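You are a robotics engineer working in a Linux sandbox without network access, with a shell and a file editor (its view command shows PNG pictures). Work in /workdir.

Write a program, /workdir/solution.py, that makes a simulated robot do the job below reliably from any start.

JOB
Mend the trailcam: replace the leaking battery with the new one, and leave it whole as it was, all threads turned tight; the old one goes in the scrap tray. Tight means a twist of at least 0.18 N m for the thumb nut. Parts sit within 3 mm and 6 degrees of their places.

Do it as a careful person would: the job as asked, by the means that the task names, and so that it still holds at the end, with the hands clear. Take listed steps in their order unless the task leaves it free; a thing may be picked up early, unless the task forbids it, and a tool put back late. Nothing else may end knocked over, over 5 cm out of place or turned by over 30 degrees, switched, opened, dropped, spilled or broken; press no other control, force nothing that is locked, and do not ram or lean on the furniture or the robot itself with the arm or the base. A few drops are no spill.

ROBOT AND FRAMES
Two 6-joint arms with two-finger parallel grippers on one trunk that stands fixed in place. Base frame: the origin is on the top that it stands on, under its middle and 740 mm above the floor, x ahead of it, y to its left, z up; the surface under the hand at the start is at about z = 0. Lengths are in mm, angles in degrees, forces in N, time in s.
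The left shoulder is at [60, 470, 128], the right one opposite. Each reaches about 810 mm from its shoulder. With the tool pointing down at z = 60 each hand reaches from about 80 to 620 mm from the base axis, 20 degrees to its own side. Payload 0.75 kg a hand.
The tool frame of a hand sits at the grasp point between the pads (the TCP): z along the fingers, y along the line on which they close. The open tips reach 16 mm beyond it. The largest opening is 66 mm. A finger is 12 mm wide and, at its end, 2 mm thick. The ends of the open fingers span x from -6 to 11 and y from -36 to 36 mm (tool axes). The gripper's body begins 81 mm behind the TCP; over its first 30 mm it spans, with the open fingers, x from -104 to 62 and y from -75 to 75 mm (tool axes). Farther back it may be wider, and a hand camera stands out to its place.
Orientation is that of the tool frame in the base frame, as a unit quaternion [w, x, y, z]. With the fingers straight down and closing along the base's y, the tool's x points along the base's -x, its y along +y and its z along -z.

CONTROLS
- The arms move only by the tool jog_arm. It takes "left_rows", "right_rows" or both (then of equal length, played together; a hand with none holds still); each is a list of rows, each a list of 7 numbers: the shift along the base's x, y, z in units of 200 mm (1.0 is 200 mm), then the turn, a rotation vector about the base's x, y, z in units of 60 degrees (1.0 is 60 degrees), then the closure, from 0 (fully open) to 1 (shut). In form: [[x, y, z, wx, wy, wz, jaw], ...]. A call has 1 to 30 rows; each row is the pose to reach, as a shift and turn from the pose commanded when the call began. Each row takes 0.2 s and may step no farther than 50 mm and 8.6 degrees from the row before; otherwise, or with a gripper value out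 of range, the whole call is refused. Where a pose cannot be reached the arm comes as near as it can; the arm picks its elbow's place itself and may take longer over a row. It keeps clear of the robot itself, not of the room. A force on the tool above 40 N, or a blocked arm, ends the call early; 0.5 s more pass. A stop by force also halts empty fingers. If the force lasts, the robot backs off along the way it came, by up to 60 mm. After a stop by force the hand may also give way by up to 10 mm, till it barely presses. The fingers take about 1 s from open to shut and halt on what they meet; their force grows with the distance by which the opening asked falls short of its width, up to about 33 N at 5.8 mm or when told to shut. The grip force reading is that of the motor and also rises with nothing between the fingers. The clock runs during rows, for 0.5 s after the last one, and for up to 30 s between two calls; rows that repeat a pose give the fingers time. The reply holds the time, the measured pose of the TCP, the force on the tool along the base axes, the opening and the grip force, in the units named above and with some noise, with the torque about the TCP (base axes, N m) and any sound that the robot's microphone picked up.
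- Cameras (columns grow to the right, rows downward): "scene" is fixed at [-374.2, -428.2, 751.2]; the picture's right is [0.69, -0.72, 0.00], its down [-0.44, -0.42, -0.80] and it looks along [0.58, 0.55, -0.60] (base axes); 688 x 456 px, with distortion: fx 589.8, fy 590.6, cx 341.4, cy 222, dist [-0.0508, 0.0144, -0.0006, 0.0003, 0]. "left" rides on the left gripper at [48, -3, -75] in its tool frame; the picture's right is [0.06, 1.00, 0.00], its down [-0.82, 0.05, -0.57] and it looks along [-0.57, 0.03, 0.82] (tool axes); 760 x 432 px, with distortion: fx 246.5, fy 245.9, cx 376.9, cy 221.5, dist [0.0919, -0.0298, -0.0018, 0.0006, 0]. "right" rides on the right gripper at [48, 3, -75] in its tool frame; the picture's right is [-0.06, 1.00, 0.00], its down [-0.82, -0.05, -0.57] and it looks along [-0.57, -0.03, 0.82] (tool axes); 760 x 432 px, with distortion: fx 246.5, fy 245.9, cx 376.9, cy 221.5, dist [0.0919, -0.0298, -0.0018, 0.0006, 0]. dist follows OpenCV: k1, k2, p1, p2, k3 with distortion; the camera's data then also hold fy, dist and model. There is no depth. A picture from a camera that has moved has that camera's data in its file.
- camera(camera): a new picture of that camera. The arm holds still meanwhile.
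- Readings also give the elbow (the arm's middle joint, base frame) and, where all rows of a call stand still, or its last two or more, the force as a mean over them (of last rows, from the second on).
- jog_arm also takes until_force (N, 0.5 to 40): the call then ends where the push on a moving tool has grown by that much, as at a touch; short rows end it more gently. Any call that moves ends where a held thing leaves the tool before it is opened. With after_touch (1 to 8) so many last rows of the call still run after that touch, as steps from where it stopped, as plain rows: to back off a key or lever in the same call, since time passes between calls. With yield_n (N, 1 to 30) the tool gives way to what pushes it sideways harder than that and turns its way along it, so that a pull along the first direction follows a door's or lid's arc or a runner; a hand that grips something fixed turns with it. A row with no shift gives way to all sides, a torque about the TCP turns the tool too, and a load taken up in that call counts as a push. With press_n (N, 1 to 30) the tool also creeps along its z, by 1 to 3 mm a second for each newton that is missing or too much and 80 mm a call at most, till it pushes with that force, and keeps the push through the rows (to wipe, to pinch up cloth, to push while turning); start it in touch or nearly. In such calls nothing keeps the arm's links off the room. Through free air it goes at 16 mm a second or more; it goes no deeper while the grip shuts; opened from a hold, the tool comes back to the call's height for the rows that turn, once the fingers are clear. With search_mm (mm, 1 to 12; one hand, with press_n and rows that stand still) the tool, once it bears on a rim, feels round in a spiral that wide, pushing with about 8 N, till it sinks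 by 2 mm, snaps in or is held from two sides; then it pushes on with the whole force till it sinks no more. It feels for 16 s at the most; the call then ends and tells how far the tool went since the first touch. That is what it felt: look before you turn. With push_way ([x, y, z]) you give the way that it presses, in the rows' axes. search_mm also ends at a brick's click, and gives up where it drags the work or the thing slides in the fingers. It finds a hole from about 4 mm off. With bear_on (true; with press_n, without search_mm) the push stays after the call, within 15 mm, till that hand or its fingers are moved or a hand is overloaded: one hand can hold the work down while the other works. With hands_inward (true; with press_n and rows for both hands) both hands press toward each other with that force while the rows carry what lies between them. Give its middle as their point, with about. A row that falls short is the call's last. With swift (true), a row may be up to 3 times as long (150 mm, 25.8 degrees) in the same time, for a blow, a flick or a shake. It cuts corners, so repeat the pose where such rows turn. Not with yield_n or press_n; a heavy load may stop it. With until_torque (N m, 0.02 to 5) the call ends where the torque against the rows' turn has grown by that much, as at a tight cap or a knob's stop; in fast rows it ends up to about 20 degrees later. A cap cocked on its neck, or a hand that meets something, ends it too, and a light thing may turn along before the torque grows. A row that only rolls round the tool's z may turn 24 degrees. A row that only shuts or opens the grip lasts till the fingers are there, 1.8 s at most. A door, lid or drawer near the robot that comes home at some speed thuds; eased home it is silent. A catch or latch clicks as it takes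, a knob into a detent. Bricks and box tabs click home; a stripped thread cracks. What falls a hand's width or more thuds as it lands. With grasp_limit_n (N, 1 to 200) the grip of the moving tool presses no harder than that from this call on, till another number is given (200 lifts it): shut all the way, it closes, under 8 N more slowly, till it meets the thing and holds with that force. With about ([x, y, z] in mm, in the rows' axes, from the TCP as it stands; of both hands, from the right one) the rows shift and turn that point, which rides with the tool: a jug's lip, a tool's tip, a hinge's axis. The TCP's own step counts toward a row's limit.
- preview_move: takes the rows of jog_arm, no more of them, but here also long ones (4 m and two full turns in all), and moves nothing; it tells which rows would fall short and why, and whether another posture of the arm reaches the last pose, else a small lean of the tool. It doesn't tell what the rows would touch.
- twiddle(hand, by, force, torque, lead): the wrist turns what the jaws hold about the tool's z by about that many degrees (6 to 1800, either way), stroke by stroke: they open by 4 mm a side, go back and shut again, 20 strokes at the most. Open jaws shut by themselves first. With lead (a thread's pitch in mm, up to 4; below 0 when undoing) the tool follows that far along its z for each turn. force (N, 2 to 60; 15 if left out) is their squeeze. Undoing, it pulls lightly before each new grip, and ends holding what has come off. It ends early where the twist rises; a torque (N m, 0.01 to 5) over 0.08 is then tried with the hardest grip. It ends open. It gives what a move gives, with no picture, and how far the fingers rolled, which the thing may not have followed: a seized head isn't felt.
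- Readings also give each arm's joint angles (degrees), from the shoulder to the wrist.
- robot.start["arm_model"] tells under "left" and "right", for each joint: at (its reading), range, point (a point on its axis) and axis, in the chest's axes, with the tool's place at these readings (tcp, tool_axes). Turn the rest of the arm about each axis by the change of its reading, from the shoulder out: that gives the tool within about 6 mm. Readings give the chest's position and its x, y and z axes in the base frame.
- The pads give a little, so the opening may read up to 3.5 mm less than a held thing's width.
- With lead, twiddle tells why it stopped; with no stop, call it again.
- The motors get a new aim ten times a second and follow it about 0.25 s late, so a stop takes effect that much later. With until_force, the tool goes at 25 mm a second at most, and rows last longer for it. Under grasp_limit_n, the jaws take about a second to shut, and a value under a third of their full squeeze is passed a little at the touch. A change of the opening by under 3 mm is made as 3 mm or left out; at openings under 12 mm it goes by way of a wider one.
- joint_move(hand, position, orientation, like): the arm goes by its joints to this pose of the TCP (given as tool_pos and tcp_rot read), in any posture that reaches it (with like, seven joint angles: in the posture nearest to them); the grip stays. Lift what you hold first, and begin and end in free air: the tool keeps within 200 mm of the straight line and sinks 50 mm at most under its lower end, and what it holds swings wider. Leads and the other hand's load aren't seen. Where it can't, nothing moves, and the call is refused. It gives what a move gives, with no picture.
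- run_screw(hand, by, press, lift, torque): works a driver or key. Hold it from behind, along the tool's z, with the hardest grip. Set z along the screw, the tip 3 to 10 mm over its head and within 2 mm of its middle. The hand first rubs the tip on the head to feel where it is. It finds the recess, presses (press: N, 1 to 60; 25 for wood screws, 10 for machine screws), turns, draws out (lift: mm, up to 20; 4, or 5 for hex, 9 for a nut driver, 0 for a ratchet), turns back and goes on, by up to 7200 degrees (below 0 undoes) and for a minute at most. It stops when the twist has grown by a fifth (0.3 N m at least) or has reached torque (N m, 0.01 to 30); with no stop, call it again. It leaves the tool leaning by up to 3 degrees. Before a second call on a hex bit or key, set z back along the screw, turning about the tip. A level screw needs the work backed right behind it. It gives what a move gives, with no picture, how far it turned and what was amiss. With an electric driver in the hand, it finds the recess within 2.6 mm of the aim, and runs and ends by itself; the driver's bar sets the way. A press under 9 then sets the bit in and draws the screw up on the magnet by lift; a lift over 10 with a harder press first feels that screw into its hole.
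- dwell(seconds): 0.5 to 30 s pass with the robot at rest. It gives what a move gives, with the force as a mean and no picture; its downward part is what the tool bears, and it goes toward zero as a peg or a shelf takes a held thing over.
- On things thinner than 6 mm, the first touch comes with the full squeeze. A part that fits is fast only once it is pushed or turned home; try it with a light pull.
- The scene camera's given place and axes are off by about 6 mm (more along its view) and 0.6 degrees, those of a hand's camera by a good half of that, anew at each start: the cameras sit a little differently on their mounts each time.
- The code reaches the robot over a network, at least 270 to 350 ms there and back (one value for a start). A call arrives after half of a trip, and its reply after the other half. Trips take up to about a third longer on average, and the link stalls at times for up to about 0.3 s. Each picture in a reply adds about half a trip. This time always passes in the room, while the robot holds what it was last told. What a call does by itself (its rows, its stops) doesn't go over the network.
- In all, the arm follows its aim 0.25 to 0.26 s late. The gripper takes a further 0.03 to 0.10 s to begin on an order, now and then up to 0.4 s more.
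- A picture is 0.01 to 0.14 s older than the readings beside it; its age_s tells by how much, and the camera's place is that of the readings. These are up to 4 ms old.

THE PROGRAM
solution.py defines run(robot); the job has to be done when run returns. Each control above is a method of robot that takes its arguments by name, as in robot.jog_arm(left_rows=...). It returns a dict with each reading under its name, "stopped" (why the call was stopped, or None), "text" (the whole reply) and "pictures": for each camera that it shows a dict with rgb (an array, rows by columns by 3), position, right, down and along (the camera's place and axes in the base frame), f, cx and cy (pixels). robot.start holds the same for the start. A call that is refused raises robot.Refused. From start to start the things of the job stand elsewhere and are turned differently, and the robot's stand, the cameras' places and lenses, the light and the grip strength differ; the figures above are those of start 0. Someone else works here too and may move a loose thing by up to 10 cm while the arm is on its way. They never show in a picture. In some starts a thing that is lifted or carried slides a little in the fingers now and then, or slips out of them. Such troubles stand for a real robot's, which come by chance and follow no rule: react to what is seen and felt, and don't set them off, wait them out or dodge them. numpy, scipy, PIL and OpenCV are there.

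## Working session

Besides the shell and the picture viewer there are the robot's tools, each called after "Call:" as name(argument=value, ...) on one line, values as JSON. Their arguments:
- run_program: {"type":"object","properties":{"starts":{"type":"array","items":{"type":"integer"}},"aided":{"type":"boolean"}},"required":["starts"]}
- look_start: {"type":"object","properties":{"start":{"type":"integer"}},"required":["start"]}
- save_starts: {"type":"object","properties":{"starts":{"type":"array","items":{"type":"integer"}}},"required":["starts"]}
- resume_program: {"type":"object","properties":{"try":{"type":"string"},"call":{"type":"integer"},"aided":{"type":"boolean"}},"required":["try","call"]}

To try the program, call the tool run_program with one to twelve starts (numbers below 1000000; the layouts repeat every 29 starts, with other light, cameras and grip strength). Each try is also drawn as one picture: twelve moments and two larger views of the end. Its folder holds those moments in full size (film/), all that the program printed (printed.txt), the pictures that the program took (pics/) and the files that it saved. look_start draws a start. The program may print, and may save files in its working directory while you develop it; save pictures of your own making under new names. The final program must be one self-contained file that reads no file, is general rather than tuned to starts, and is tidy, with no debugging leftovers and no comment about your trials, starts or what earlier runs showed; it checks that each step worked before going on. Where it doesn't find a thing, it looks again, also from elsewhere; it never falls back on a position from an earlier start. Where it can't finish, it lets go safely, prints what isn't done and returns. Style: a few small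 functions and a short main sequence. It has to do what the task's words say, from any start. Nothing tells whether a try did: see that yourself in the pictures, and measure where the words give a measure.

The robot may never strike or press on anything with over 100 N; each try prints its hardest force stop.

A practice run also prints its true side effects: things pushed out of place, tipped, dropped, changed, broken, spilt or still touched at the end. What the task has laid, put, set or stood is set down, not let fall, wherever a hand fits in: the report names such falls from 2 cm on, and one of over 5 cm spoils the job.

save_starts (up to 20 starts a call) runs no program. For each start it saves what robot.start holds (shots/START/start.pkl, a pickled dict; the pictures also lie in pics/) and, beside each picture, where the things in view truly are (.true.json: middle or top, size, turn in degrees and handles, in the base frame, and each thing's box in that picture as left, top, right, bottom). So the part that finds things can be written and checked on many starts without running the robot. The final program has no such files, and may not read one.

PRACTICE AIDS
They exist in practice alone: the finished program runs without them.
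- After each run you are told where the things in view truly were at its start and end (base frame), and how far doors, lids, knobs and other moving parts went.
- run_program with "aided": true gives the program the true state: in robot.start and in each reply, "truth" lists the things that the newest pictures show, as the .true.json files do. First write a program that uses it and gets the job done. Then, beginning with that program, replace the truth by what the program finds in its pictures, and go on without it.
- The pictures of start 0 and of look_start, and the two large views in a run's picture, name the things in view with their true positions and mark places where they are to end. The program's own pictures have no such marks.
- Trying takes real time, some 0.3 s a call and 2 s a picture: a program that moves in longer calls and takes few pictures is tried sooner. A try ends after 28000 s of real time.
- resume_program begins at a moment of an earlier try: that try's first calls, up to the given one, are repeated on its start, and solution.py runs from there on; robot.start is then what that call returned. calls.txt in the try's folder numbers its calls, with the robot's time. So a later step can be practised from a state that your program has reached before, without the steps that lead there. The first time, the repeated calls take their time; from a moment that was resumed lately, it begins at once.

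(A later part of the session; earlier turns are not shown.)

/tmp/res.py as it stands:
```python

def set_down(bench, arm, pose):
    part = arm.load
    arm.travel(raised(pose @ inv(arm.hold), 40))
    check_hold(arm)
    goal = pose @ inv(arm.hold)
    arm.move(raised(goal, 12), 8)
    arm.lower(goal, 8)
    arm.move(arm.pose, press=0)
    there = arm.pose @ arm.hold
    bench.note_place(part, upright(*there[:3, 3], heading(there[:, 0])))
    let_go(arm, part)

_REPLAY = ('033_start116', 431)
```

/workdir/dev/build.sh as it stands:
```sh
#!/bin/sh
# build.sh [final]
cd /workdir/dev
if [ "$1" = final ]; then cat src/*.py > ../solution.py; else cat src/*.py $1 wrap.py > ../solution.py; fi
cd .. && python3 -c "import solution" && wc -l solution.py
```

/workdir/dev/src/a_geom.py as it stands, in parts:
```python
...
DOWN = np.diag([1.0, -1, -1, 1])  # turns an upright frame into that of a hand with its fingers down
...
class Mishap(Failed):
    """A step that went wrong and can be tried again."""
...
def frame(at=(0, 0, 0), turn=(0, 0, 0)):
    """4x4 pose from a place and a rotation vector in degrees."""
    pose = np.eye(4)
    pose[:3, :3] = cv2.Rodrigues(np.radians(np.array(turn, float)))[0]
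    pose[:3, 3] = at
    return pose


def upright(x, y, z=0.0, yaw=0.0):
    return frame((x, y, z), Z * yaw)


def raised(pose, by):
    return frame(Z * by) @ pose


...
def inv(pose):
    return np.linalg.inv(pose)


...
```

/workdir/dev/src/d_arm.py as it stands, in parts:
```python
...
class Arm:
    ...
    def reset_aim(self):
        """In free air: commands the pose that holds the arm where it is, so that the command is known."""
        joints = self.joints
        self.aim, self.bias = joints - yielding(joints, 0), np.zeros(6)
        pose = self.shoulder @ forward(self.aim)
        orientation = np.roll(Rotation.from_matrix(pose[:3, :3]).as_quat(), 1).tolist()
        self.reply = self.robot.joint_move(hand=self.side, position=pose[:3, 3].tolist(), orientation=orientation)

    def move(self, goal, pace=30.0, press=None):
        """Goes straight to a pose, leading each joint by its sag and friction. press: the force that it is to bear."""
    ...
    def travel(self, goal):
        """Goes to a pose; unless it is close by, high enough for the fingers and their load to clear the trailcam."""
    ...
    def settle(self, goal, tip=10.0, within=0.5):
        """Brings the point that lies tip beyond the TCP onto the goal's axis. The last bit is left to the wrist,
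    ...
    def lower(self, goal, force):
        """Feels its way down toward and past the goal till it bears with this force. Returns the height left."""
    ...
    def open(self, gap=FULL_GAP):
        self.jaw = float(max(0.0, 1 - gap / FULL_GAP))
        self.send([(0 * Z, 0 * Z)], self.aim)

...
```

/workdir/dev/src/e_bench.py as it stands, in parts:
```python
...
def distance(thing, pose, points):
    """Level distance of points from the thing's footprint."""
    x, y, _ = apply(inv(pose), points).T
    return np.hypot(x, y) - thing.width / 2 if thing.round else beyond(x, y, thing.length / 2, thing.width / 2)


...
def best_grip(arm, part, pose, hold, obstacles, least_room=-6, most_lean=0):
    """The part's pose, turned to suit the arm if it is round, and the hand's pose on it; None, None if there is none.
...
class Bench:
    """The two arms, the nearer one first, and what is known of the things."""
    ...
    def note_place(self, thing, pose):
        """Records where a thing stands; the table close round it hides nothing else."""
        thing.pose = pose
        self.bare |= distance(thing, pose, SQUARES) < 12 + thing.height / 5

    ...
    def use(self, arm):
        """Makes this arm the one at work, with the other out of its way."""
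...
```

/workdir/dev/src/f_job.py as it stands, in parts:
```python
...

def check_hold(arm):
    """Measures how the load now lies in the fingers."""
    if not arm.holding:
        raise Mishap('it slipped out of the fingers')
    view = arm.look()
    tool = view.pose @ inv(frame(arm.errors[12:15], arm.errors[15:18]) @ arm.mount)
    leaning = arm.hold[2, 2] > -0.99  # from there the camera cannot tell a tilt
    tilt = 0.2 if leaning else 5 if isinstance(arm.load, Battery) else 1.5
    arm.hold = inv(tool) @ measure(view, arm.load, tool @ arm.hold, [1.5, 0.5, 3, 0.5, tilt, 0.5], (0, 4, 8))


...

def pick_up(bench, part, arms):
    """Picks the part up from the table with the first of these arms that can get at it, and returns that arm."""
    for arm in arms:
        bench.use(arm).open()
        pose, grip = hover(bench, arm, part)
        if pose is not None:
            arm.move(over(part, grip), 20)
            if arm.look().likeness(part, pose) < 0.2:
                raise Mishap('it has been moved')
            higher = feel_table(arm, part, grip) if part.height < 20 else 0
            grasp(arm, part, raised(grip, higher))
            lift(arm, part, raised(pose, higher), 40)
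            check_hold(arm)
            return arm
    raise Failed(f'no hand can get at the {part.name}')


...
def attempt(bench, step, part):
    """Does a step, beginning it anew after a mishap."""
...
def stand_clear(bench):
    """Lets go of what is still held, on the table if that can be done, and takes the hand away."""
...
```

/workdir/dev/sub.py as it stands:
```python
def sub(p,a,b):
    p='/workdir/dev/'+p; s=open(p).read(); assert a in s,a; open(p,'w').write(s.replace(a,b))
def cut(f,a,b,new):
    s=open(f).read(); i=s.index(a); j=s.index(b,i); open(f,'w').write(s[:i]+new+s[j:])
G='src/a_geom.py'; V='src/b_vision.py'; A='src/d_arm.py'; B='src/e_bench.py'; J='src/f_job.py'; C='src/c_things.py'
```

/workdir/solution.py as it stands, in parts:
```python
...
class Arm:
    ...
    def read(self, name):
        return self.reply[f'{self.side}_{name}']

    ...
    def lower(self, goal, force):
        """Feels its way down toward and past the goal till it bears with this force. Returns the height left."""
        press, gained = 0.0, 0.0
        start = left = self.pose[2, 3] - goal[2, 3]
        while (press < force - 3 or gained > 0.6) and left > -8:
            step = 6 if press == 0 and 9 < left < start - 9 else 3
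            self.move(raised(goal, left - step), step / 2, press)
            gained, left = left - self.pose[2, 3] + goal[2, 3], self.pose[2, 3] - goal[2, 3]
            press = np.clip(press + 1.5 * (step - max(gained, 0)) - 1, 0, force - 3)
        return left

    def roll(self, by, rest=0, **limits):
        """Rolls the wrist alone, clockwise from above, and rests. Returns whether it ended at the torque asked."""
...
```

```bash
cd /workdir/dev; cp -r src old/v7 2>/dev/null; cat > e_tmp.py <<'EOF'
from sub import *
sub(A, """            press = np.clip(press + 1.5 * (step - max(gained, 0)) - 1, 0, force - 3)
        return left""", """            press = np.clip(press + 1.5 * (step - max(gained, 0)) - 1, 0, force - 3)
            if gained < 0.6 and self.read('contact_force')[2] > force + 7:  # near its shoulder the arm is stiffer
                break
        return left""")
EOF
python3 e_tmp.py; ./build.sh final; cd ..; grep -n "print\|open(\|import\|pickle\|truth" solution.py | grep -v "arm.open\|def open"; awk 'length > 120' solution.py | wc -l; python3 -m pyflakes solution.py 2>&1 | head
```

```text
1393 solution.py
6:from operator import itemgetter
8:import cv2
9:import numpy as np
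10:from scipy.spatial import ConvexHull
11:from scipy.spatial.distance import cdist
12:from scipy.spatial.transform import Rotation
684:    """Level distance of points from the thing's footprint."""
1060:        bench.use(arm).open()
1365:            print(f'{step.__name__} {part.name}: {mishap}')
1378:            print(f'Could not stand clear: {trouble}')
1390:        print('The trailcam is mended.')
1392:        print(f'Stopped, as {trouble}. Not done:', ', '.join(f'{step.__name__} {part.name}' for step, part in steps))
0
python3.13: No module named pyflakes
```

Call:
run_program(starts=[170,171,172,173,174,175,176,177,178,179,180,181])

```text
start 170: the program ran to its end; ended at 1662 s after 756 calls; force stops 0; side effects: none; picture: runs/042_start170/film.png
truly, at the start (base frame, mm): new battery middle [138.0, -175.0, 25.0], turned -45.0 degrees; top cover middle [140.0, 70.0, 145.0], turned -90.0 degrees; thumb nut middle [140.0, 126.0, 174.0], turned -90.0 degrees; thumb nut middle [140.0, 14.0, 174.0], turned -90.0 degrees; cam scrap top [59.0, 270.0, 4.0], turned 68.0 degrees; leaflet middle [386.0, 477.0, 133.0], turned -101.0 degrees; mug middle [498.0, -443.0, 48.0], turned -60.0 degrees; scrap tray middle [59.0, 270.0, 13.0], turned 68.0 degrees
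truly, at the end (base frame, mm): top cover middle [139.0, 71.0, 145.0], turned -90.0 degrees; thumb nut middle [140.0, 126.0, 174.0], turned 127.0 degrees; thumb nut middle [140.0, 14.0, 174.0], turned 124.0 degrees; leaking battery middle [59.0, 268.0, 29.0], turned -83.0 degrees; cam scrap top [59.0, 269.0, 4.0], turned 68.0 degrees; leaflet middle [386.0, 477.0, 133.0], turned -101.0 degrees; mug middle [498.0, -443.0, 48.0], turned -60.0 degrees; scrap tray middle [59.0, 269.0, 13.0], turned 68.0 degrees
The trailcam is mended.

start 171: the program ran to its end; ended at 1508 s after 733 calls; force stops 0; side effects: none; picture: runs/042_start171/film.png
truly, at the start (base frame, mm): new battery middle [215.0, 257.0, 25.0], turned -131.0 degrees; top cover middle [190.0, 120.0, 145.0], turned -90.0 degrees; thumb nut middle [190.0, 176.0, 174.0], turned -90.0 degrees; thumb nut middle [190.0, 64.0, 174.0], turned -90.0 degrees; cam scrap top [101.0, 268.0, 4.0], turned -129.0 degrees; leaflet middle [417.0, 328.0, 133.0], turned -107.0 degrees; mug middle [548.0, -393.0, 48.0], turned -60.0 degrees; scrap tray middle [101.0, 268.0, 13.0], turned -129.0 degrees
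truly, at the end (base frame, mm): top cover middle [191.0, 120.0, 145.0], turned -90.0 degrees; thumb nut middle [190.0, 176.0, 174.0], turned 137.0 degrees; thumb nut middle [190.0, 64.0, 174.0], turned 132.0 degrees; leaking battery middle [101.0, 267.0, 29.0], turned -109.0 degrees; cam scrap top [101.0, 267.0, 4.0], turned -129.0 degrees; leaflet middle [417.0, 328.0, 133.0], turned -107.0 degrees; scrap tray middle [101.0, 267.0, 13.0], turned -129.0 degrees; mug middle [548.0, -393.0, 48.0], turned -60.0 degrees
The trailcam is mended.

start 172: the program ran to its end; ended at 1510 s after 751 calls; force stops 0; side effects: none; picture: runs/042_start172/film.png
truly, at the start (base frame, mm): new battery middle [287.0, 46.0, 25.0], turned -14.0 degrees; top cover middle [140.0, 70.0, 145.0], turned -90.0 degrees; thumb nut middle [140.0, 126.0, 174.0], turned -90.0 degrees; thumb nut middle [140.0, 14.0, 174.0], turned -90.0 degrees; cam scrap top [75.0, 225.0, 4.0], turned -170.0 degrees; leaflet middle [354.0, 383.0, 133.0], turned -98.0 degrees; mug middle [498.0, -443.0, 48.0], turned -60.0 degrees; scrap tray middle [75.0, 225.0, 13.0], turned -170.0 degrees
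truly, at the end (base frame, mm): top cover middle [140.0, 71.0, 145.0], turned -90.0 degrees; thumb nut middle [140.0, 126.0, 174.0], turned 103.0 degrees; thumb nut middle [140.0, 14.0, 174.0], turned 126.0 degrees; leaking battery middle [75.0, 225.0, 29.0], turned -119.0 degrees; cam scrap top [75.0, 224.0, 4.0], turned -170.0 degrees; leaflet middle [354.0, 383.0, 133.0], turned -98.0 degrees; mug middle [498.0, -443.0, 48.0], turned -60.0 degrees; scrap tray middle [75.0, 224.0, 13.0], turned -170.0 degrees
The trailcam is mended.

start 173: the program ran to its end; ended at 911 s after 422 calls; force stops 0; side effects: none; picture: runs/042_start173/film.png
truly, at the start (base frame, mm): new battery middle [165.0, -163.0, 25.0], turned -155.0 degrees; top cover middle [190.0, 120.0, 145.0], turned -90.0 degrees; thumb nut middle [190.0, 176.0, 174.0], turned -90.0 degrees; thumb nut middle [190.0, 64.0, 174.0], turned -90.0 degrees; cam scrap top [138.0, 281.0, 4.0], turned -62.0 degrees; leaflet middle [488.0, 403.0, 133.0], turned -81.0 degrees; scrap tray middle [138.0, 281.0, 13.0], turned -62.0 degrees; mug middle [548.0, -393.0, 48.0], turned -60.0 degrees
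truly, at the end (base frame, mm): battery middle [190.0, 150.0, 122.0], turned -90.0 degrees; battery middle [190.0, 90.0, 122.0], turned -90.0 degrees; new battery middle [189.0, 121.0, 122.0], turned 152.0 degrees; contact bar middle [272.0, 186.0, 6.0], turned -89.0 degrees; top cover middle [266.0, 472.0, 20.0], turned -89.0 degrees; thumb nut middle [251.0, 328.0, 9.0], turned 18.0 degrees; thumb nut middle [344.0, 133.0, 9.0], turned 23.0 degrees; leaking battery middle [136.0, 281.0, 29.0], turned -122.0 degrees; cam scrap top [138.0, 279.0, 4.0], turned -62.0 degrees; leaflet middle [488.0, 403.0, 133.0], turned -81.0 degrees; scrap tray middle [138.0, 279.0, 13.0], turned -62.0 degrees; mug middle [548.0, -393.0, 48.0], turned -60.0 degrees
fit contact bar: it has been moved
Stopped, as no hand can get at the contact bar. Not done: fit contact bar, fit cover, fit thumb nut, fit thumb nut

start 174: the program ran to its end; ended at 1564 s after 759 calls; force stops 0; side effects: none; picture: runs/042_start174/film.png
truly, at the start (base frame, mm): top cover middle [140.0, -30.0, 145.0], turned -90.0 degrees; thumb nut middle [140.0, 26.0, 174.0], turned -90.0 degrees; thumb nut middle [140.0, -86.0, 174.0], turned -90.0 degrees; cam scrap top [108.0, 153.0, 4.0], turned -53.0 degrees; leaflet middle [450.0, 368.0, 133.0], turned -103.0 degrees
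truly, at the end (base frame, mm): battery middle [140.0, 0.0, 122.0], turned -90.0 degrees; battery middle [140.0, -60.0, 122.0], turned -90.0 degrees; contact bar middle [140.0, -29.0, 153.0], turned -90.0 degrees; top cover middle [139.0, -30.0, 145.0], turned -90.0 degrees; thumb nut middle [140.0, 26.0, 174.0], turned 116.0 degrees; thumb nut middle [140.0, -86.0, 174.0], turned 128.0 degrees; leaking battery middle [108.0, 152.0, 29.0], turned 157.0 degrees; cam scrap top [108.0, 152.0, 4.0], turned -53.0 degrees; leaflet middle [450.0, 368.0, 133.0], turned -103.0 degrees; mug middle [498.0, -543.0, 48.0], turned -60.0 degrees; scrap tray middle [108.0, 152.0, 13.0], turned -53.0 degrees
The trailcam is mended.

start 175: the program ran to its end; ended at 1394 s after 675 calls; force stops 0; side effects: none; picture: runs/042_start175/film.png
truly, at the start (base frame, mm): new battery middle [154.0, 55.0, 25.0], turned -15.0 degrees; top cover middle [290.0, 120.0, 145.0], turned -90.0 degrees; thumb nut middle [290.0, 176.0, 174.0], turned -90.0 degrees; thumb nut middle [290.0, 64.0, 174.0], turned -90.0 degrees; cam scrap top [279.0, 347.0, 4.0], turned -58.0 degrees; scrap tray middle [279.0, 347.0, 13.0], turned -58.0 degrees; leaflet middle [532.0, 450.0, 133.0], turned -77.0 degrees
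truly, at the end (base frame, mm): top cover middle [291.0, 119.0, 145.0], turned -90.0 degrees; thumb nut middle [290.0, 176.0, 174.0], turned 122.0 degrees; thumb nut middle [290.0, 64.0, 174.0], turned 115.0 degrees; leaking battery middle [281.0, 346.0, 29.0], turned -28.0 degrees; cam scrap top [280.0, 346.0, 4.0], turned -58.0 degrees; scrap tray middle [280.0, 346.0, 13.0], turned -58.0 degrees; leaflet middle [532.0, 450.0, 133.0], turned -77.0 degrees
The trailcam is mended.

start 176: the program ran to its end; ended at 1475 s after 700 calls; force stops 0; side effects: none; picture: runs/042_start176/film.png
truly, at the start (base frame, mm): new battery middle [99.0, 87.0, 25.0], turned 165.0 degrees; top cover middle [240.0, 70.0, 145.0], turned -90.0 degrees; thumb nut middle [240.0, 126.0, 174.0], turned -90.0 degrees; thumb nut middle [240.0, 14.0, 174.0], turned -90.0 degrees; cam scrap top [251.0, 267.0, 4.0], turned 75.0 degrees; leaflet middle [457.0, 391.0, 133.0], turned -92.0 degrees; scrap tray middle [251.0, 267.0, 13.0], turned 75.0 degrees; mug middle [598.0, -443.0, 48.0], turned -60.0 degrees
truly, at the end (base frame, mm): top cover middle [239.0, 71.0, 145.0], turned -90.0 degrees; thumb nut middle [240.0, 126.0, 174.0], turned 123.0 degrees; thumb nut middle [240.0, 14.0, 174.0], turned 76.0 degrees; leaking battery middle [251.0, 265.0, 29.0], turned -45.0 degrees; cam scrap top [252.0, 266.0, 4.0], turned 75.0 degrees; leaflet middle [457.0, 391.0, 133.0], turned -92.0 degrees; scrap tray middle [252.0, 266.0, 13.0], turned 75.0 degrees; mug middle [598.0, -443.0, 48.0], turned -60.0 degrees
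The trailcam is mended.

start 177: the program ran to its end; ended at 2025 s after 961 calls; force stops 0; side effects: none; picture: runs/042_start177/film.png
truly, at the start (base frame, mm): new battery middle [277.0, 123.0, 25.0], turned -124.0 degrees; top cover middle [140.0, 70.0, 145.0], turned -90.0 degrees; thumb nut middle [140.0, 126.0, 174.0], turned -90.0 degrees; thumb nut middle [140.0, 14.0, 174.0], turned -90.0 degrees; cam scrap top [39.0, 262.0, 4.0], turned -111.0 degrees; leaflet middle [364.0, 393.0, 133.0], turned -75.0 degrees; mug middle [498.0, -443.0, 48.0], turned -60.0 degrees; scrap tray middle [39.0, 262.0, 13.0], turned -111.0 degrees
truly, at the end (base frame, mm): top cover middle [140.0, 71.0, 145.0], turned -90.0 degrees; thumb nut middle [140.0, 126.0, 174.0], turned 78.0 degrees; thumb nut middle [140.0, 14.0, 174.0], turned 107.0 degrees; leaking battery middle [40.0, 261.0, 29.0], turned -102.0 degrees; cam scrap top [39.0, 262.0, 4.0], turned -111.0 degrees; leaflet middle [364.0, 393.0, 133.0], turned -75.0 degrees; mug middle [498.0, -443.0, 48.0], turned -60.0 degrees; scrap tray middle [39.0, 262.0, 13.0], turned -111.0 degrees
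fit cover: it does not go in
The trailcam is mended.

start 178: the program ran to its end; ended at 1464 s after 693 calls; force stops 0; side effects: none; picture: runs/042_start178/film.png
truly, at the start (base frame, mm): new battery middle [290.0, 237.0, 25.0], turned -164.0 degrees; top cover middle [240.0, 70.0, 145.0], turned -90.0 degrees; thumb nut middle [240.0, 126.0, 174.0], turned -90.0 degrees; thumb nut middle [240.0, 14.0, 174.0], turned -90.0 degrees; cam scrap top [101.0, 249.0, 4.0], turned -108.0 degrees; leaflet middle [513.0, 471.0, 133.0], turned -91.0 degrees; scrap tray middle [101.0, 249.0, 13.0], turned -108.0 degrees; mug middle [598.0, -443.0, 48.0], turned -60.0 degrees
truly, at the end (base frame, mm): top cover middle [239.0, 71.0, 145.0], turned -90.0 degrees; thumb nut middle [240.0, 126.0, 174.0], turned 127.0 degrees; thumb nut middle [240.0, 14.0, 174.0], turned 136.0 degrees; leaking battery middle [102.0, 248.0, 29.0], turned -88.0 degrees; cam scrap top [101.0, 249.0, 4.0], turned -108.0 degrees; leaflet middle [513.0, 471.0, 133.0], turned -91.0 degrees; scrap tray middle [101.0, 249.0, 13.0], turned -108.0 degrees; mug middle [598.0, -443.0, 48.0], turned -60.0 degrees
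The trailcam is mended.

start 179: the program ran to its end; ended at 1415 s after 669 calls; force stops 0; side effects: none; picture: runs/042_start179/film.png
truly, at the start (base frame, mm): new battery middle [117.0, 34.0, 25.0], turned -137.0 degrees; top cover middle [290.0, 120.0, 145.0], turned -90.0 degrees; thumb nut middle [290.0, 176.0, 174.0], turned -90.0 degrees; thumb nut middle [290.0, 64.0, 174.0], turned -90.0 degrees; cam scrap top [185.0, 271.0, 4.0], turned 14.0 degrees; scrap tray middle [185.0, 271.0, 13.0], turned 14.0 degrees
truly, at the end (base frame, mm): top cover middle [290.0, 120.0, 145.0], turned -90.0 degrees; thumb nut middle [290.0, 176.0, 174.0], turned 123.0 degrees; thumb nut middle [290.0, 64.0, 174.0], turned 119.0 degrees; leaking battery middle [186.0, 270.0, 29.0], turned -56.0 degrees; cam scrap top [186.0, 270.0, 4.0], turned 14.0 degrees; scrap tray middle [186.0, 270.0, 13.0], turned 14.0 degrees
The trailcam is mended.

start 180: the program ran to its end; ended at 1712 s after 800 calls; force stops 0; side effects: none; picture: runs/042_start180/film.png
truly, at the start (base frame, mm): new battery middle [316.0, -9.0, 25.0], turned 40.0 degrees; top cover middle [240.0, 70.0, 145.0], turned -90.0 degrees; thumb nut middle [240.0, 126.0, 174.0], turned -90.0 degrees; thumb nut middle [240.0, 14.0, 174.0], turned -90.0 degrees; cam scrap top [307.0, 236.0, 4.0], turned -80.0 degrees; scrap tray middle [307.0, 236.0, 13.0], turned -80.0 degrees; leaflet middle [539.0, 476.0, 133.0], turned -92.0 degrees; mug middle [598.0, -443.0, 48.0], turned -60.0 degrees
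truly, at the end (base frame, mm): top cover middle [239.0, 71.0, 145.0], turned -90.0 degrees; thumb nut middle [240.0, 126.0, 174.0], turned 103.0 degrees; thumb nut middle [240.0, 14.0, 174.0], turned 141.0 degrees; leaking battery middle [307.0, 235.0, 29.0], turned -39.0 degrees; cam scrap top [307.0, 236.0, 4.0], turned -80.0 degrees; leaflet middle [539.0, 476.0, 133.0], turned -92.0 degrees; scrap tray middle [307.0, 236.0, 13.0], turned -80.0 degrees; mug middle [598.0, -443.0, 48.0], turned -60.0 degrees
fit new battery: it has been moved
The trailcam is mended.

start 181: the program ran to its end; ended at 1518 s after 707 calls; force stops 0; side effects: none; picture: runs/042_start181/film.png
truly, at the start (base frame, mm): new battery middle [313.0, 68.0, 25.0], turned -49.0 degrees; top cover middle [190.0, 120.0, 145.0], turned -90.0 degrees; thumb nut middle [190.0, 176.0, 174.0], turned -90.0 degrees; thumb nut middle [190.0, 64.0, 174.0], turned -90.0 degrees; cam scrap top [122.0, 307.0, 4.0], turned -161.0 degrees; leaflet middle [524.0, 431.0, 133.0], turned -81.0 degrees; mug middle [548.0, -393.0, 48.0], turned -60.0 degrees; scrap tray middle [122.0, 307.0, 13.0], turned -161.0 degrees
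truly, at the end (base frame, mm): contact bar middle [190.0, 120.0, 153.0], turned -90.0 degrees; top cover middle [191.0, 120.0, 145.0], turned -90.0 degrees; thumb nut middle [190.0, 176.0, 174.0], turned 129.0 degrees; thumb nut middle [190.0, 64.0, 174.0], turned 138.0 degrees; leaking battery middle [121.0, 306.0, 29.0], turned -61.0 degrees; cam scrap top [122.0, 306.0, 4.0], turned -161.0 degrees; leaflet middle [524.0, 431.0, 133.0], turned -81.0 degrees; scrap tray middle [122.0, 306.0, 13.0], turned -161.0 degrees; mug middle [548.0, -393.0, 48.0], turned -60.0 degrees
The trailcam is mended.
```

View /workdir/runs/042_start173/film.png

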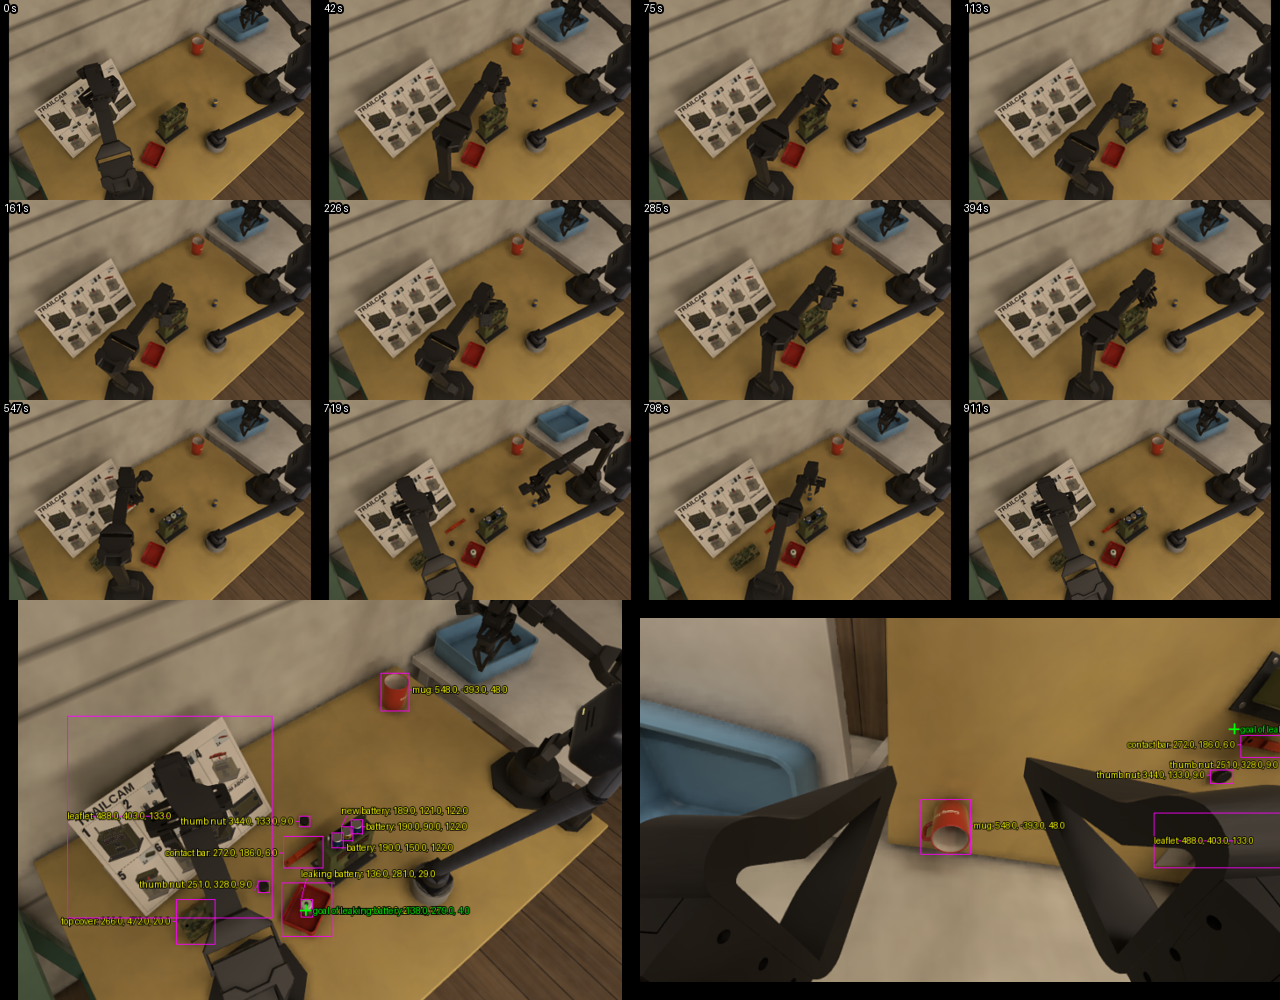

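```bash
cd /workdir; cp solution.py dev/old/final_042.py; tail -32 runs/042_start173/calls.txt | cut -c1-150; cat dev/mkres.sh; cat dev/wrap.py; ls runs/042_start173 runs/042_start173/pics | tail -30
```

```text
391 850.1 s jog_arm
392 852.0 s jog_arm
393 853.7 s jog_arm
394 855.3 s jog_arm
395 858.4 s jog_arm
396 860.1 s jog_arm
397 861.6 s jog_arm
398 863.4 s jog_arm
399 865.5 s jog_arm
400 867.6 s jog_arm
401 869.5 s jog_arm
402 871.6 s jog_arm
403 873.7 s jog_arm
404 875.6 s jog_arm
405 877.5 s jog_arm
406 881.2 s jog_arm
407 883.4 s jog_arm
408 883.7 s camera
409 886.5 s jog_arm
410 886.9 s camera
411 888.2 s jog_arm
412 892.7 s jog_arm
413 893.9 s joint_move
414 894.9 s jog_arm
415 896.9 s jog_arm
416 897.3 s camera
417 900.6 s jog_arm
418 904.5 s jog_arm
419 906.1 s jog_arm
420 907.3 s jog_arm
421 909.0 s jog_arm
422 910.7 s jog_arm
#!/bin/sh
# mkres.sh RUN CALL [extra.py]
cd /workdir/dev; { [ -n "$3" ] && cat $3; printf "\n_REPLAY = ('$1', $2)\n"; } > /tmp/res.py; ./build.sh /tmp/res.py


# ================================================================ DEV LOGGING (not in the final file)
import pickle as _pk, traceback as _tb, time as _time, sys as _sys
_LOG, _OUT, _N = [], [], [0]
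np.set_printoptions(precision=2, suppress=True, linewidth=200)
def dbg(*a): _OUT.append('      # ' + ' '.join(map(str, a)))
def P(T): return None if T is None else f'{T[:3,3].round(1)} yaw {heading(T[:3,0]):.1f} z {T[:3,2].round(3)}'
class _Robot:
    def __init__(s, r):
        s.r = r; s.start = r.start; s.Refused = r.Refused; s.tr = {}; s.old = []
        if '_REPLAY' in globals():
            s.old = _pk.load(open(f'/workdir/runs/{_REPLAY[0]}/log.pkl', 'rb'))[0][:_REPLAY[1] + 1]; s.start = s.old.pop(0)[4]
        _LOG.append((0, 'start', 'start', {}, {k: v for k, v in s.start.items() if k != 'pictures'}))
    def _do(s, name, tag, kw):
        if not s.old: return getattr(s.r, name)(**kw)
        n, t, nm, k, r = s.old.pop(0)
        if nm != name or t.split('/')[-1] != tag.split('/')[-1]: raise RuntimeError(f'replay diverged at {n}: {t} {nm} vs {tag} {name}')
        for p in (r.get('pictures') or {}).values(): p['rgb'] = cv2.imdecode(p['rgb'], 1)
        return r
    def __getattr__(s, name):
        def call(**kw):
            f = _sys._getframe(1); st = []
            while f and f.f_code.co_name not in ('run',):
                if not f.f_code.co_name.startswith(('_', '<', 'send', 'attempt')): st.append(f.f_code.co_name)
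                f = f.f_back
            tag = '/'.join(st[::-1][-5:])
            try: r = s._do(name, tag, kw)
            except s.Refused as e:
                _OUT.append(f'REFUSED {tag} {name} {e} {str(kw)[:600]}'); raise
            _N[0] += 1
            side = kw.get('hand') or kw.get('camera') or ('left' if 'left_rows' in kw else 'right')
            _LOG.append((_N[0], tag, name, kw, {k: v for k, v in r.items() if k != 'pictures' or name == 'camera'}))
            if name == 'camera': _OUT.append(f'{_N[0]} {tag} PICTURE {side}')
            else:
                g = lambda k: r[f'{side}_{k}']
                extra = {k: v for k, v in r.items() if not k.startswith(('left', 'right', 'chest')) and k not in ('text', 'pictures', 'truth', 'time') and v}
                _OUT.append(f"{_N[0]} {tag} t={r['time']} {side[0]} p={g('tool_pos')} j7={g('joint angles')[6]} F={g('contact_force')} Tz={g('ft_torque')[2]} gap={g('finger_gap')}/{g('grip_force')} {extra or ''}")
            now = {(t['name'], str(t.get('centre', t.get('top'))), t.get('yaw'), t.get('tilt')) for t in r.get('truth') or []}
            for k in sorted(now - set(s.tr), key=str): _OUT.append(f'      T {k}')
            s.tr.update(dict.fromkeys(now))
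            return r
        return call
def _spy(owner, name, say):
    old = getattr(owner, name) if not isinstance(owner, dict) else owner[name]
    def _new(*a, **k):
        r = old(*a, **k); t = say(r, *a, **k)
        if t is not None: dbg(name, t)
        return r
    owner.__setitem__(name, _new) if isinstance(owner, dict) else setattr(owner, name, _new)
_FITS, _CAL = [], []
def _fit(r, view, outline, to_camera, *a, **k):
    if 'spans' in k: return
    T = to_camera(r[1]); e = outline(T); _FITS.append((getattr(view, 'n', _N[0]), r[0], view.pixels(apply(T, e[:, 0])).astype(np.float32), T))
    if hasattr(view, 'n'): return f'share {r[0]:.2f} n {len(e)}' + (f' x {r[1]}' if len(r[1]) < 10 else '')
def _look(v, arm): v.n = _N[0]; _CAL.append((v.n, arm.side, arm.errors.copy(), arm.doubt.copy(), arm.mount.copy(), v.pose.copy(), np.packbits(v.clear), None if arm.hold is None else arm.hold.copy()))
_spy(View, 'fit', _fit); _spy(Arm, 'look', _look)
_spy(Arm, 'register', lambda r, arm, *a: f'{r} {arm.errors[:18]}')
_spy(Arm, 'move', lambda r, arm, goal, pace=0, press=None: f'to {goal[:3,3].round(1)} err {(arm.pose - goal)[:3,3].round(1)} dq {arm.joints - arm.solve(goal)} press {press and round(press,1)}')
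_spy(Arm, 'settle', lambda r, arm, *a, **k: f'bias {arm.bias} slack {arm.slack}')
_spy(Arm, 'lower', lambda r, *a, **k: f'left {r:.1f}')
_spy(globals(), 'sightings', lambda r, v, t, *a, **k: f'{t.name} ' + '; '.join(f'{s:.2f} {p[:2,3].round(0)} {heading(p[:3,0]):.0f}' for s, p in r[:3]))
_spy(globals(), 'spot', lambda r, b, t, v: f'{t.name} {r} {P(t.pose)}')
_spy(globals(), 'hover', lambda r, b, a, t: f'{a.side} {t.name} {P(r[0])} grip {P(r[1])}')
_spy(globals(), 'feel', lambda r, b, a, t, *k: f'{t.name} rise {t.rise}')
_spy(globals(), 'tighten', lambda r, a, f: f'twist {r:.2f} friction {f:.2f}')
_spy(globals(), 'check_hold', lambda r, a: f'{a.load.name} {(a.load.grip @ a.hold)[:3, 3]} {turn_between(np.eye(4), a.load.grip @ a.hold)}')
_spy(globals(), 'survey', lambda r, b, a: f'{a.side} {P(b.trailcam.pose)} {a.errors[:18]}')
_spy(View, 'likeness', lambda r, v, t, p: f'{t.name} {r:.2f}' if _sys._getframe(2).f_code.co_name == 'pick_up' else None)
_spy(globals(), 'locate', lambda r, v, p, s, o: f'{p.name} {P(r)} rel {None if r is None else P(inv(s) @ r)}')
_spy(globals(), 'best_grip', lambda r, a, *b, **k: f'{P(r[1])} {None if r[1] is None else a.solve(r[1])}' if _sys._getframe(2).f_code.co_name == 'retrieve' else None)
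_spy(globals(), 'best_sighting', lambda r, b, t, *v: f'{t.name} {t.colour} {r[0]:.2f} {P(r[1])}')
def print(*a): _OUT.append('PRINT ' + ' '.join(map(str, a))); _sys.stdout.write(' '.join(map(str, a)) + '\n')
_run = run
def run(robot):
    t = _time.process_time()
    try: _run(_Robot(robot))
    except Exception: print(_tb.format_exc()[-900:])
    finally:
        _OUT.append(f'cpu {_time.process_time() - t:.1f}')
        open('out.txt', 'w').write('\n'.join(_OUT) + '\n')
        for e in _LOG:
            for p in (e[4].get('pictures') or {}).values(): p['rgb'] = cv2.imencode('.png', np.asarray(p['rgb'], np.uint8))[1]
        _pk.dump((_LOG, _FITS, _CAL), open('log.pkl', 'wb'))
_spy(globals(), 'feel_table', lambda r, a, p, g: f'{p.name} {r:.1f}')
_CAMO = []
def _camo(r, v, p):
    _CAMO.append(r); a = _CAMO[0]
    return f'n {(r != 0).sum()} as is {a @ r / norm(a) / norm(r * (a != 0)):.2f} reversed {a[::-1] @ r / norm(a) / norm(r * (a[::-1] != 0)):.2f}'
_spy(globals(), 'camouflage', _camo)
362_right.json
362_right.png
364_right.json
364_right.png
366_right.json
366_right.png
368_right.json
368_right.png
373_right.json
373_right.png
376_right.json
376_right.png
384_right.json
384_right.png
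389_right.json
389_right.png
410_left.json
410_left.png
412_left.json
412_left.png
424_left.json
424_left.png
429_left.json
429_left.png
460_left.json
460_left.png
463_left.json
463_left.png
469_left.json
469_left.png
```

```bash
cd /workdir/dev; cat > e_tmp.py <<'EOF'
from sub import *
sub(J, '''def pick_up(bench, part, arms):''', '''def rake(bench, arm, part):
    """Draws a long part sideways with the fingertips, to where a hand fits round it. Returns whether it could."""
    obstacles = bench.obstacles(part)
    for way in (30, -30, 50, -50, 70, -70):
        goal = part.pose @ frame(Y * way)
        behind = upright(0, -np.sign(way) * (part.grip_width / 2 + 15), part.height + 11, 90) @ DOWN
        _, start = best_grip(arm, part, part.pose, inv(behind), obstacles, most_lean=30)
        _, grip = best_grip(arm, part, goal, inv(part.grip), obstacles, 0, 30)
        if start is not None and grip is not None and distance(part, goal, obstacles).min() > 5:
            bench.use(arm).open(34)
            arm.travel(raised(start, 20))
            arm.lower(raised(arm.settle(raised(start, 12), within=1.5), -12), 6)
            arm.move(raised(arm.pose, 2), 3, 0)
            arm.move(frame(goal[:3, 1] * (way + 10 * np.sign(way))) @ arm.pose, 3, 0)
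            arm.move(raised(arm.pose, 40), 8, 0)
            bench.note_place(part, goal)
            return True
    return False


def pick_up(bench, part, arms):''')
sub(J, '''            check_hold(arm)
            return arm
    raise Failed''', '''            check_hold(arm)
            return arm
    if not part.round and any(rake(bench, arm, part) for arm in arms):
        raise Mishap('it had to be drawn into the open')
    raise Failed''')
EOF
python3 e_tmp.py; ./build.sh
```

```text
1505 solution.py
```

Call:
run_program(starts=[173,177], aided=true)

```text
start 173: the program ran to its end; ended at 1790 s after 839 calls; force stops 0; side effects: none; picture: runs/043_start173/film.png
truly, at the start (base frame, mm): new battery middle [165.0, -163.0, 25.0], turned -155.0 degrees; top cover middle [190.0, 120.0, 145.0], turned -90.0 degrees; thumb nut middle [190.0, 176.0, 174.0], turned -90.0 degrees; thumb nut middle [190.0, 64.0, 174.0], turned -90.0 degrees; cam scrap top [138.0, 281.0, 4.0], turned -62.0 degrees; leaflet middle [488.0, 403.0, 133.0], turned -81.0 degrees; scrap tray middle [138.0, 281.0, 13.0], turned -62.0 degrees; mug middle [548.0, -393.0, 48.0], turned -60.0 degrees
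truly, at the end (base frame, mm): contact bar middle [189.0, 121.0, 153.0], turned -90.0 degrees; top cover middle [191.0, 121.0, 145.0], turned -90.0 degrees; thumb nut middle [190.0, 176.0, 174.0], turned 130.0 degrees; thumb nut middle [190.0, 64.0, 174.0], turned 135.0 degrees; leaking battery middle [136.0, 280.0, 29.0], turned -122.0 degrees; cam scrap top [138.0, 279.0, 4.0], turned -62.0 degrees; leaflet middle [488.0, 403.0, 133.0], turned -81.0 degrees; scrap tray middle [138.0, 279.0, 13.0], turned -62.0 degrees; mug middle [548.0, -393.0, 48.0], turned -60.0 degrees
The trailcam is mended.

start 177: the program ran to its end; ended at 1458 s after 672 calls; force stops 0; side effects: none; picture: runs/043_start177/film.png
truly, at the start (base frame, mm): new battery middle [277.0, 123.0, 25.0], turned -124.0 degrees; top cover middle [140.0, 70.0, 145.0], turned -90.0 degrees; thumb nut middle [140.0, 126.0, 174.0], turned -90.0 degrees; thumb nut middle [140.0, 14.0, 174.0], turned -90.0 degrees; cam scrap top [39.0, 262.0, 4.0], turned -111.0 degrees; leaflet middle [364.0, 393.0, 133.0], turned -75.0 degrees; mug middle [498.0, -443.0, 48.0], turned -60.0 degrees; scrap tray middle [39.0, 262.0, 13.0], turned -111.0 degrees
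truly, at the end (base frame, mm): top cover middle [141.0, 70.0, 145.0], turned -90.0 degrees; thumb nut middle [140.0, 126.0, 174.0], turned 117.0 degrees; thumb nut middle [140.0, 14.0, 174.0], turned 118.0 degrees; leaking battery middle [38.0, 261.0, 29.0], turned -99.0 degrees; cam scrap top [39.0, 261.0, 4.0], turned -111.0 degrees; leaflet middle [364.0, 393.0, 133.0], turned -75.0 degrees; mug middle [498.0, -443.0, 48.0], turned -60.0 degrees; scrap tray middle [39.0, 261.0, 13.0], turned -111.0 degrees
fit thumb nut: it has been moved
The trailcam is mended.
```

```bash
cd /workdir/dev; cat > x_rake.py <<'EOF'


def run(robot):
    bench = Bench(robot)
    for arm in bench.arms:
        arm.reset_aim()
    bench.note_place(bench.trailcam, upright(190, 120, 0, 90))
    bench.note_place(bench.tray, upright(138, 279, 0, -62))
    for p, pose in ((bench.nuts[0], upright(251, 328)), (bench.nuts[1], upright(344, 133)), (bench.cover, upright(266, 472, 0, 91)),
                    (bench.bar, upright(272, 186, 0, 91)), (bench.cells[1], upright(136, 281, 4))):
        p.rise = None
        bench.note_place(p, pose)
    bench.new_cell.rise = 0
    bench.camouflage = np.zeros(39 * 23)
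    bench.use(bench.arms[0])
    attempt(bench, fit, bench.bar)
    stand_clear(bench)
EOF
./build.sh x_rake.py; cd ..; grep -n "camera\|joint_move" runs/042_start177/calls.txt | tail -32 | cut -d: -f2 | tr '\n' ';'; ls runs/042_start177/pics | grep png | tail -24 | tr '\n' ' '
```

```text
1522 solution.py
311 676.5 s camera;354 763.7 s camera;356 766.9 s camera;374 801.0 s camera;379 812.7 s camera;415 883.5 s camera;417 886.5 s camera;427 905.1 s camera;432 915.2 s camera;488 1023.0 s camera;614 1269.4 s joint_move;617 1276.5 s camera;630 1301.7 s camera;632 1304.4 s camera;636 1311.9 s camera;638 1314.9 s camera;646 1330.2 s camera;650 1339.9 s camera;665 1369.5 s camera;667 1372.5 s camera;676 1389.5 s camera;680 1398.0 s camera;722 1482.2 s camera;724 1485.3 s camera;746 1527.1 s camera;751 1541.0 s camera;803 1669.9 s joint_move;853 1778.0 s camera;855 1781.0 s camera;871 1811.7 s camera;876 1824.0 s camera;931 1959.4 s joint_move;468_left.png 470_left.png 480_left.png 485_left.png 543_left.png 677_left.png 690_left.png 692_left.png 696_left.png 698_left.png 706_left.png 711_left.png 726_left.png 728_left.png 737_left.png 741_left.png 785_left.png 787_left.png 809_left.png 814_left.png 919_left.png 921_left.png 937_left.png 943_left.png 
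```

Call:
resume_program(try="042_start173", call=422, aided=true)

```text
start 173: the program ran to its end; ended at 1210 s after 137 calls; force stops 0; side effects: none; picture: runs/044_start173/film.png
truly, at the start (base frame, mm): new battery middle [165.0, -163.0, 25.0], turned -155.0 degrees; top cover middle [190.0, 120.0, 145.0], turned -90.0 degrees; thumb nut middle [190.0, 176.0, 174.0], turned -90.0 degrees; thumb nut middle [190.0, 64.0, 174.0], turned -90.0 degrees; cam scrap top [138.0, 281.0, 4.0], turned -62.0 degrees; leaflet middle [488.0, 403.0, 133.0], turned -81.0 degrees; scrap tray middle [138.0, 281.0, 13.0], turned -62.0 degrees; mug middle [548.0, -393.0, 48.0], turned -60.0 degrees
truly, at the end (base frame, mm): battery middle [190.0, 150.0, 122.0], turned -90.0 degrees; battery middle [190.0, 90.0, 122.0], turned -90.0 degrees; new battery middle [190.0, 120.0, 122.0], turned 152.0 degrees; contact bar middle [191.0, 120.0, 153.0], turned -90.0 degrees; top cover middle [266.0, 472.0, 20.0], turned -89.0 degrees; thumb nut middle [251.0, 328.0, 9.0], turned 18.0 degrees; thumb nut middle [344.0, 133.0, 9.0], turned 23.0 degrees; leaking battery middle [136.0, 281.0, 29.0], turned -122.0 degrees; cam scrap top [138.0, 279.0, 4.0], turned -62.0 degrees; leaflet middle [488.0, 403.0, 133.0], turned -81.0 degrees; scrap tray middle [138.0, 279.0, 13.0], turned -62.0 degrees; mug middle [548.0, -393.0, 48.0], turned -60.0 degrees
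fit contact bar: it had to be drawn into the open
```

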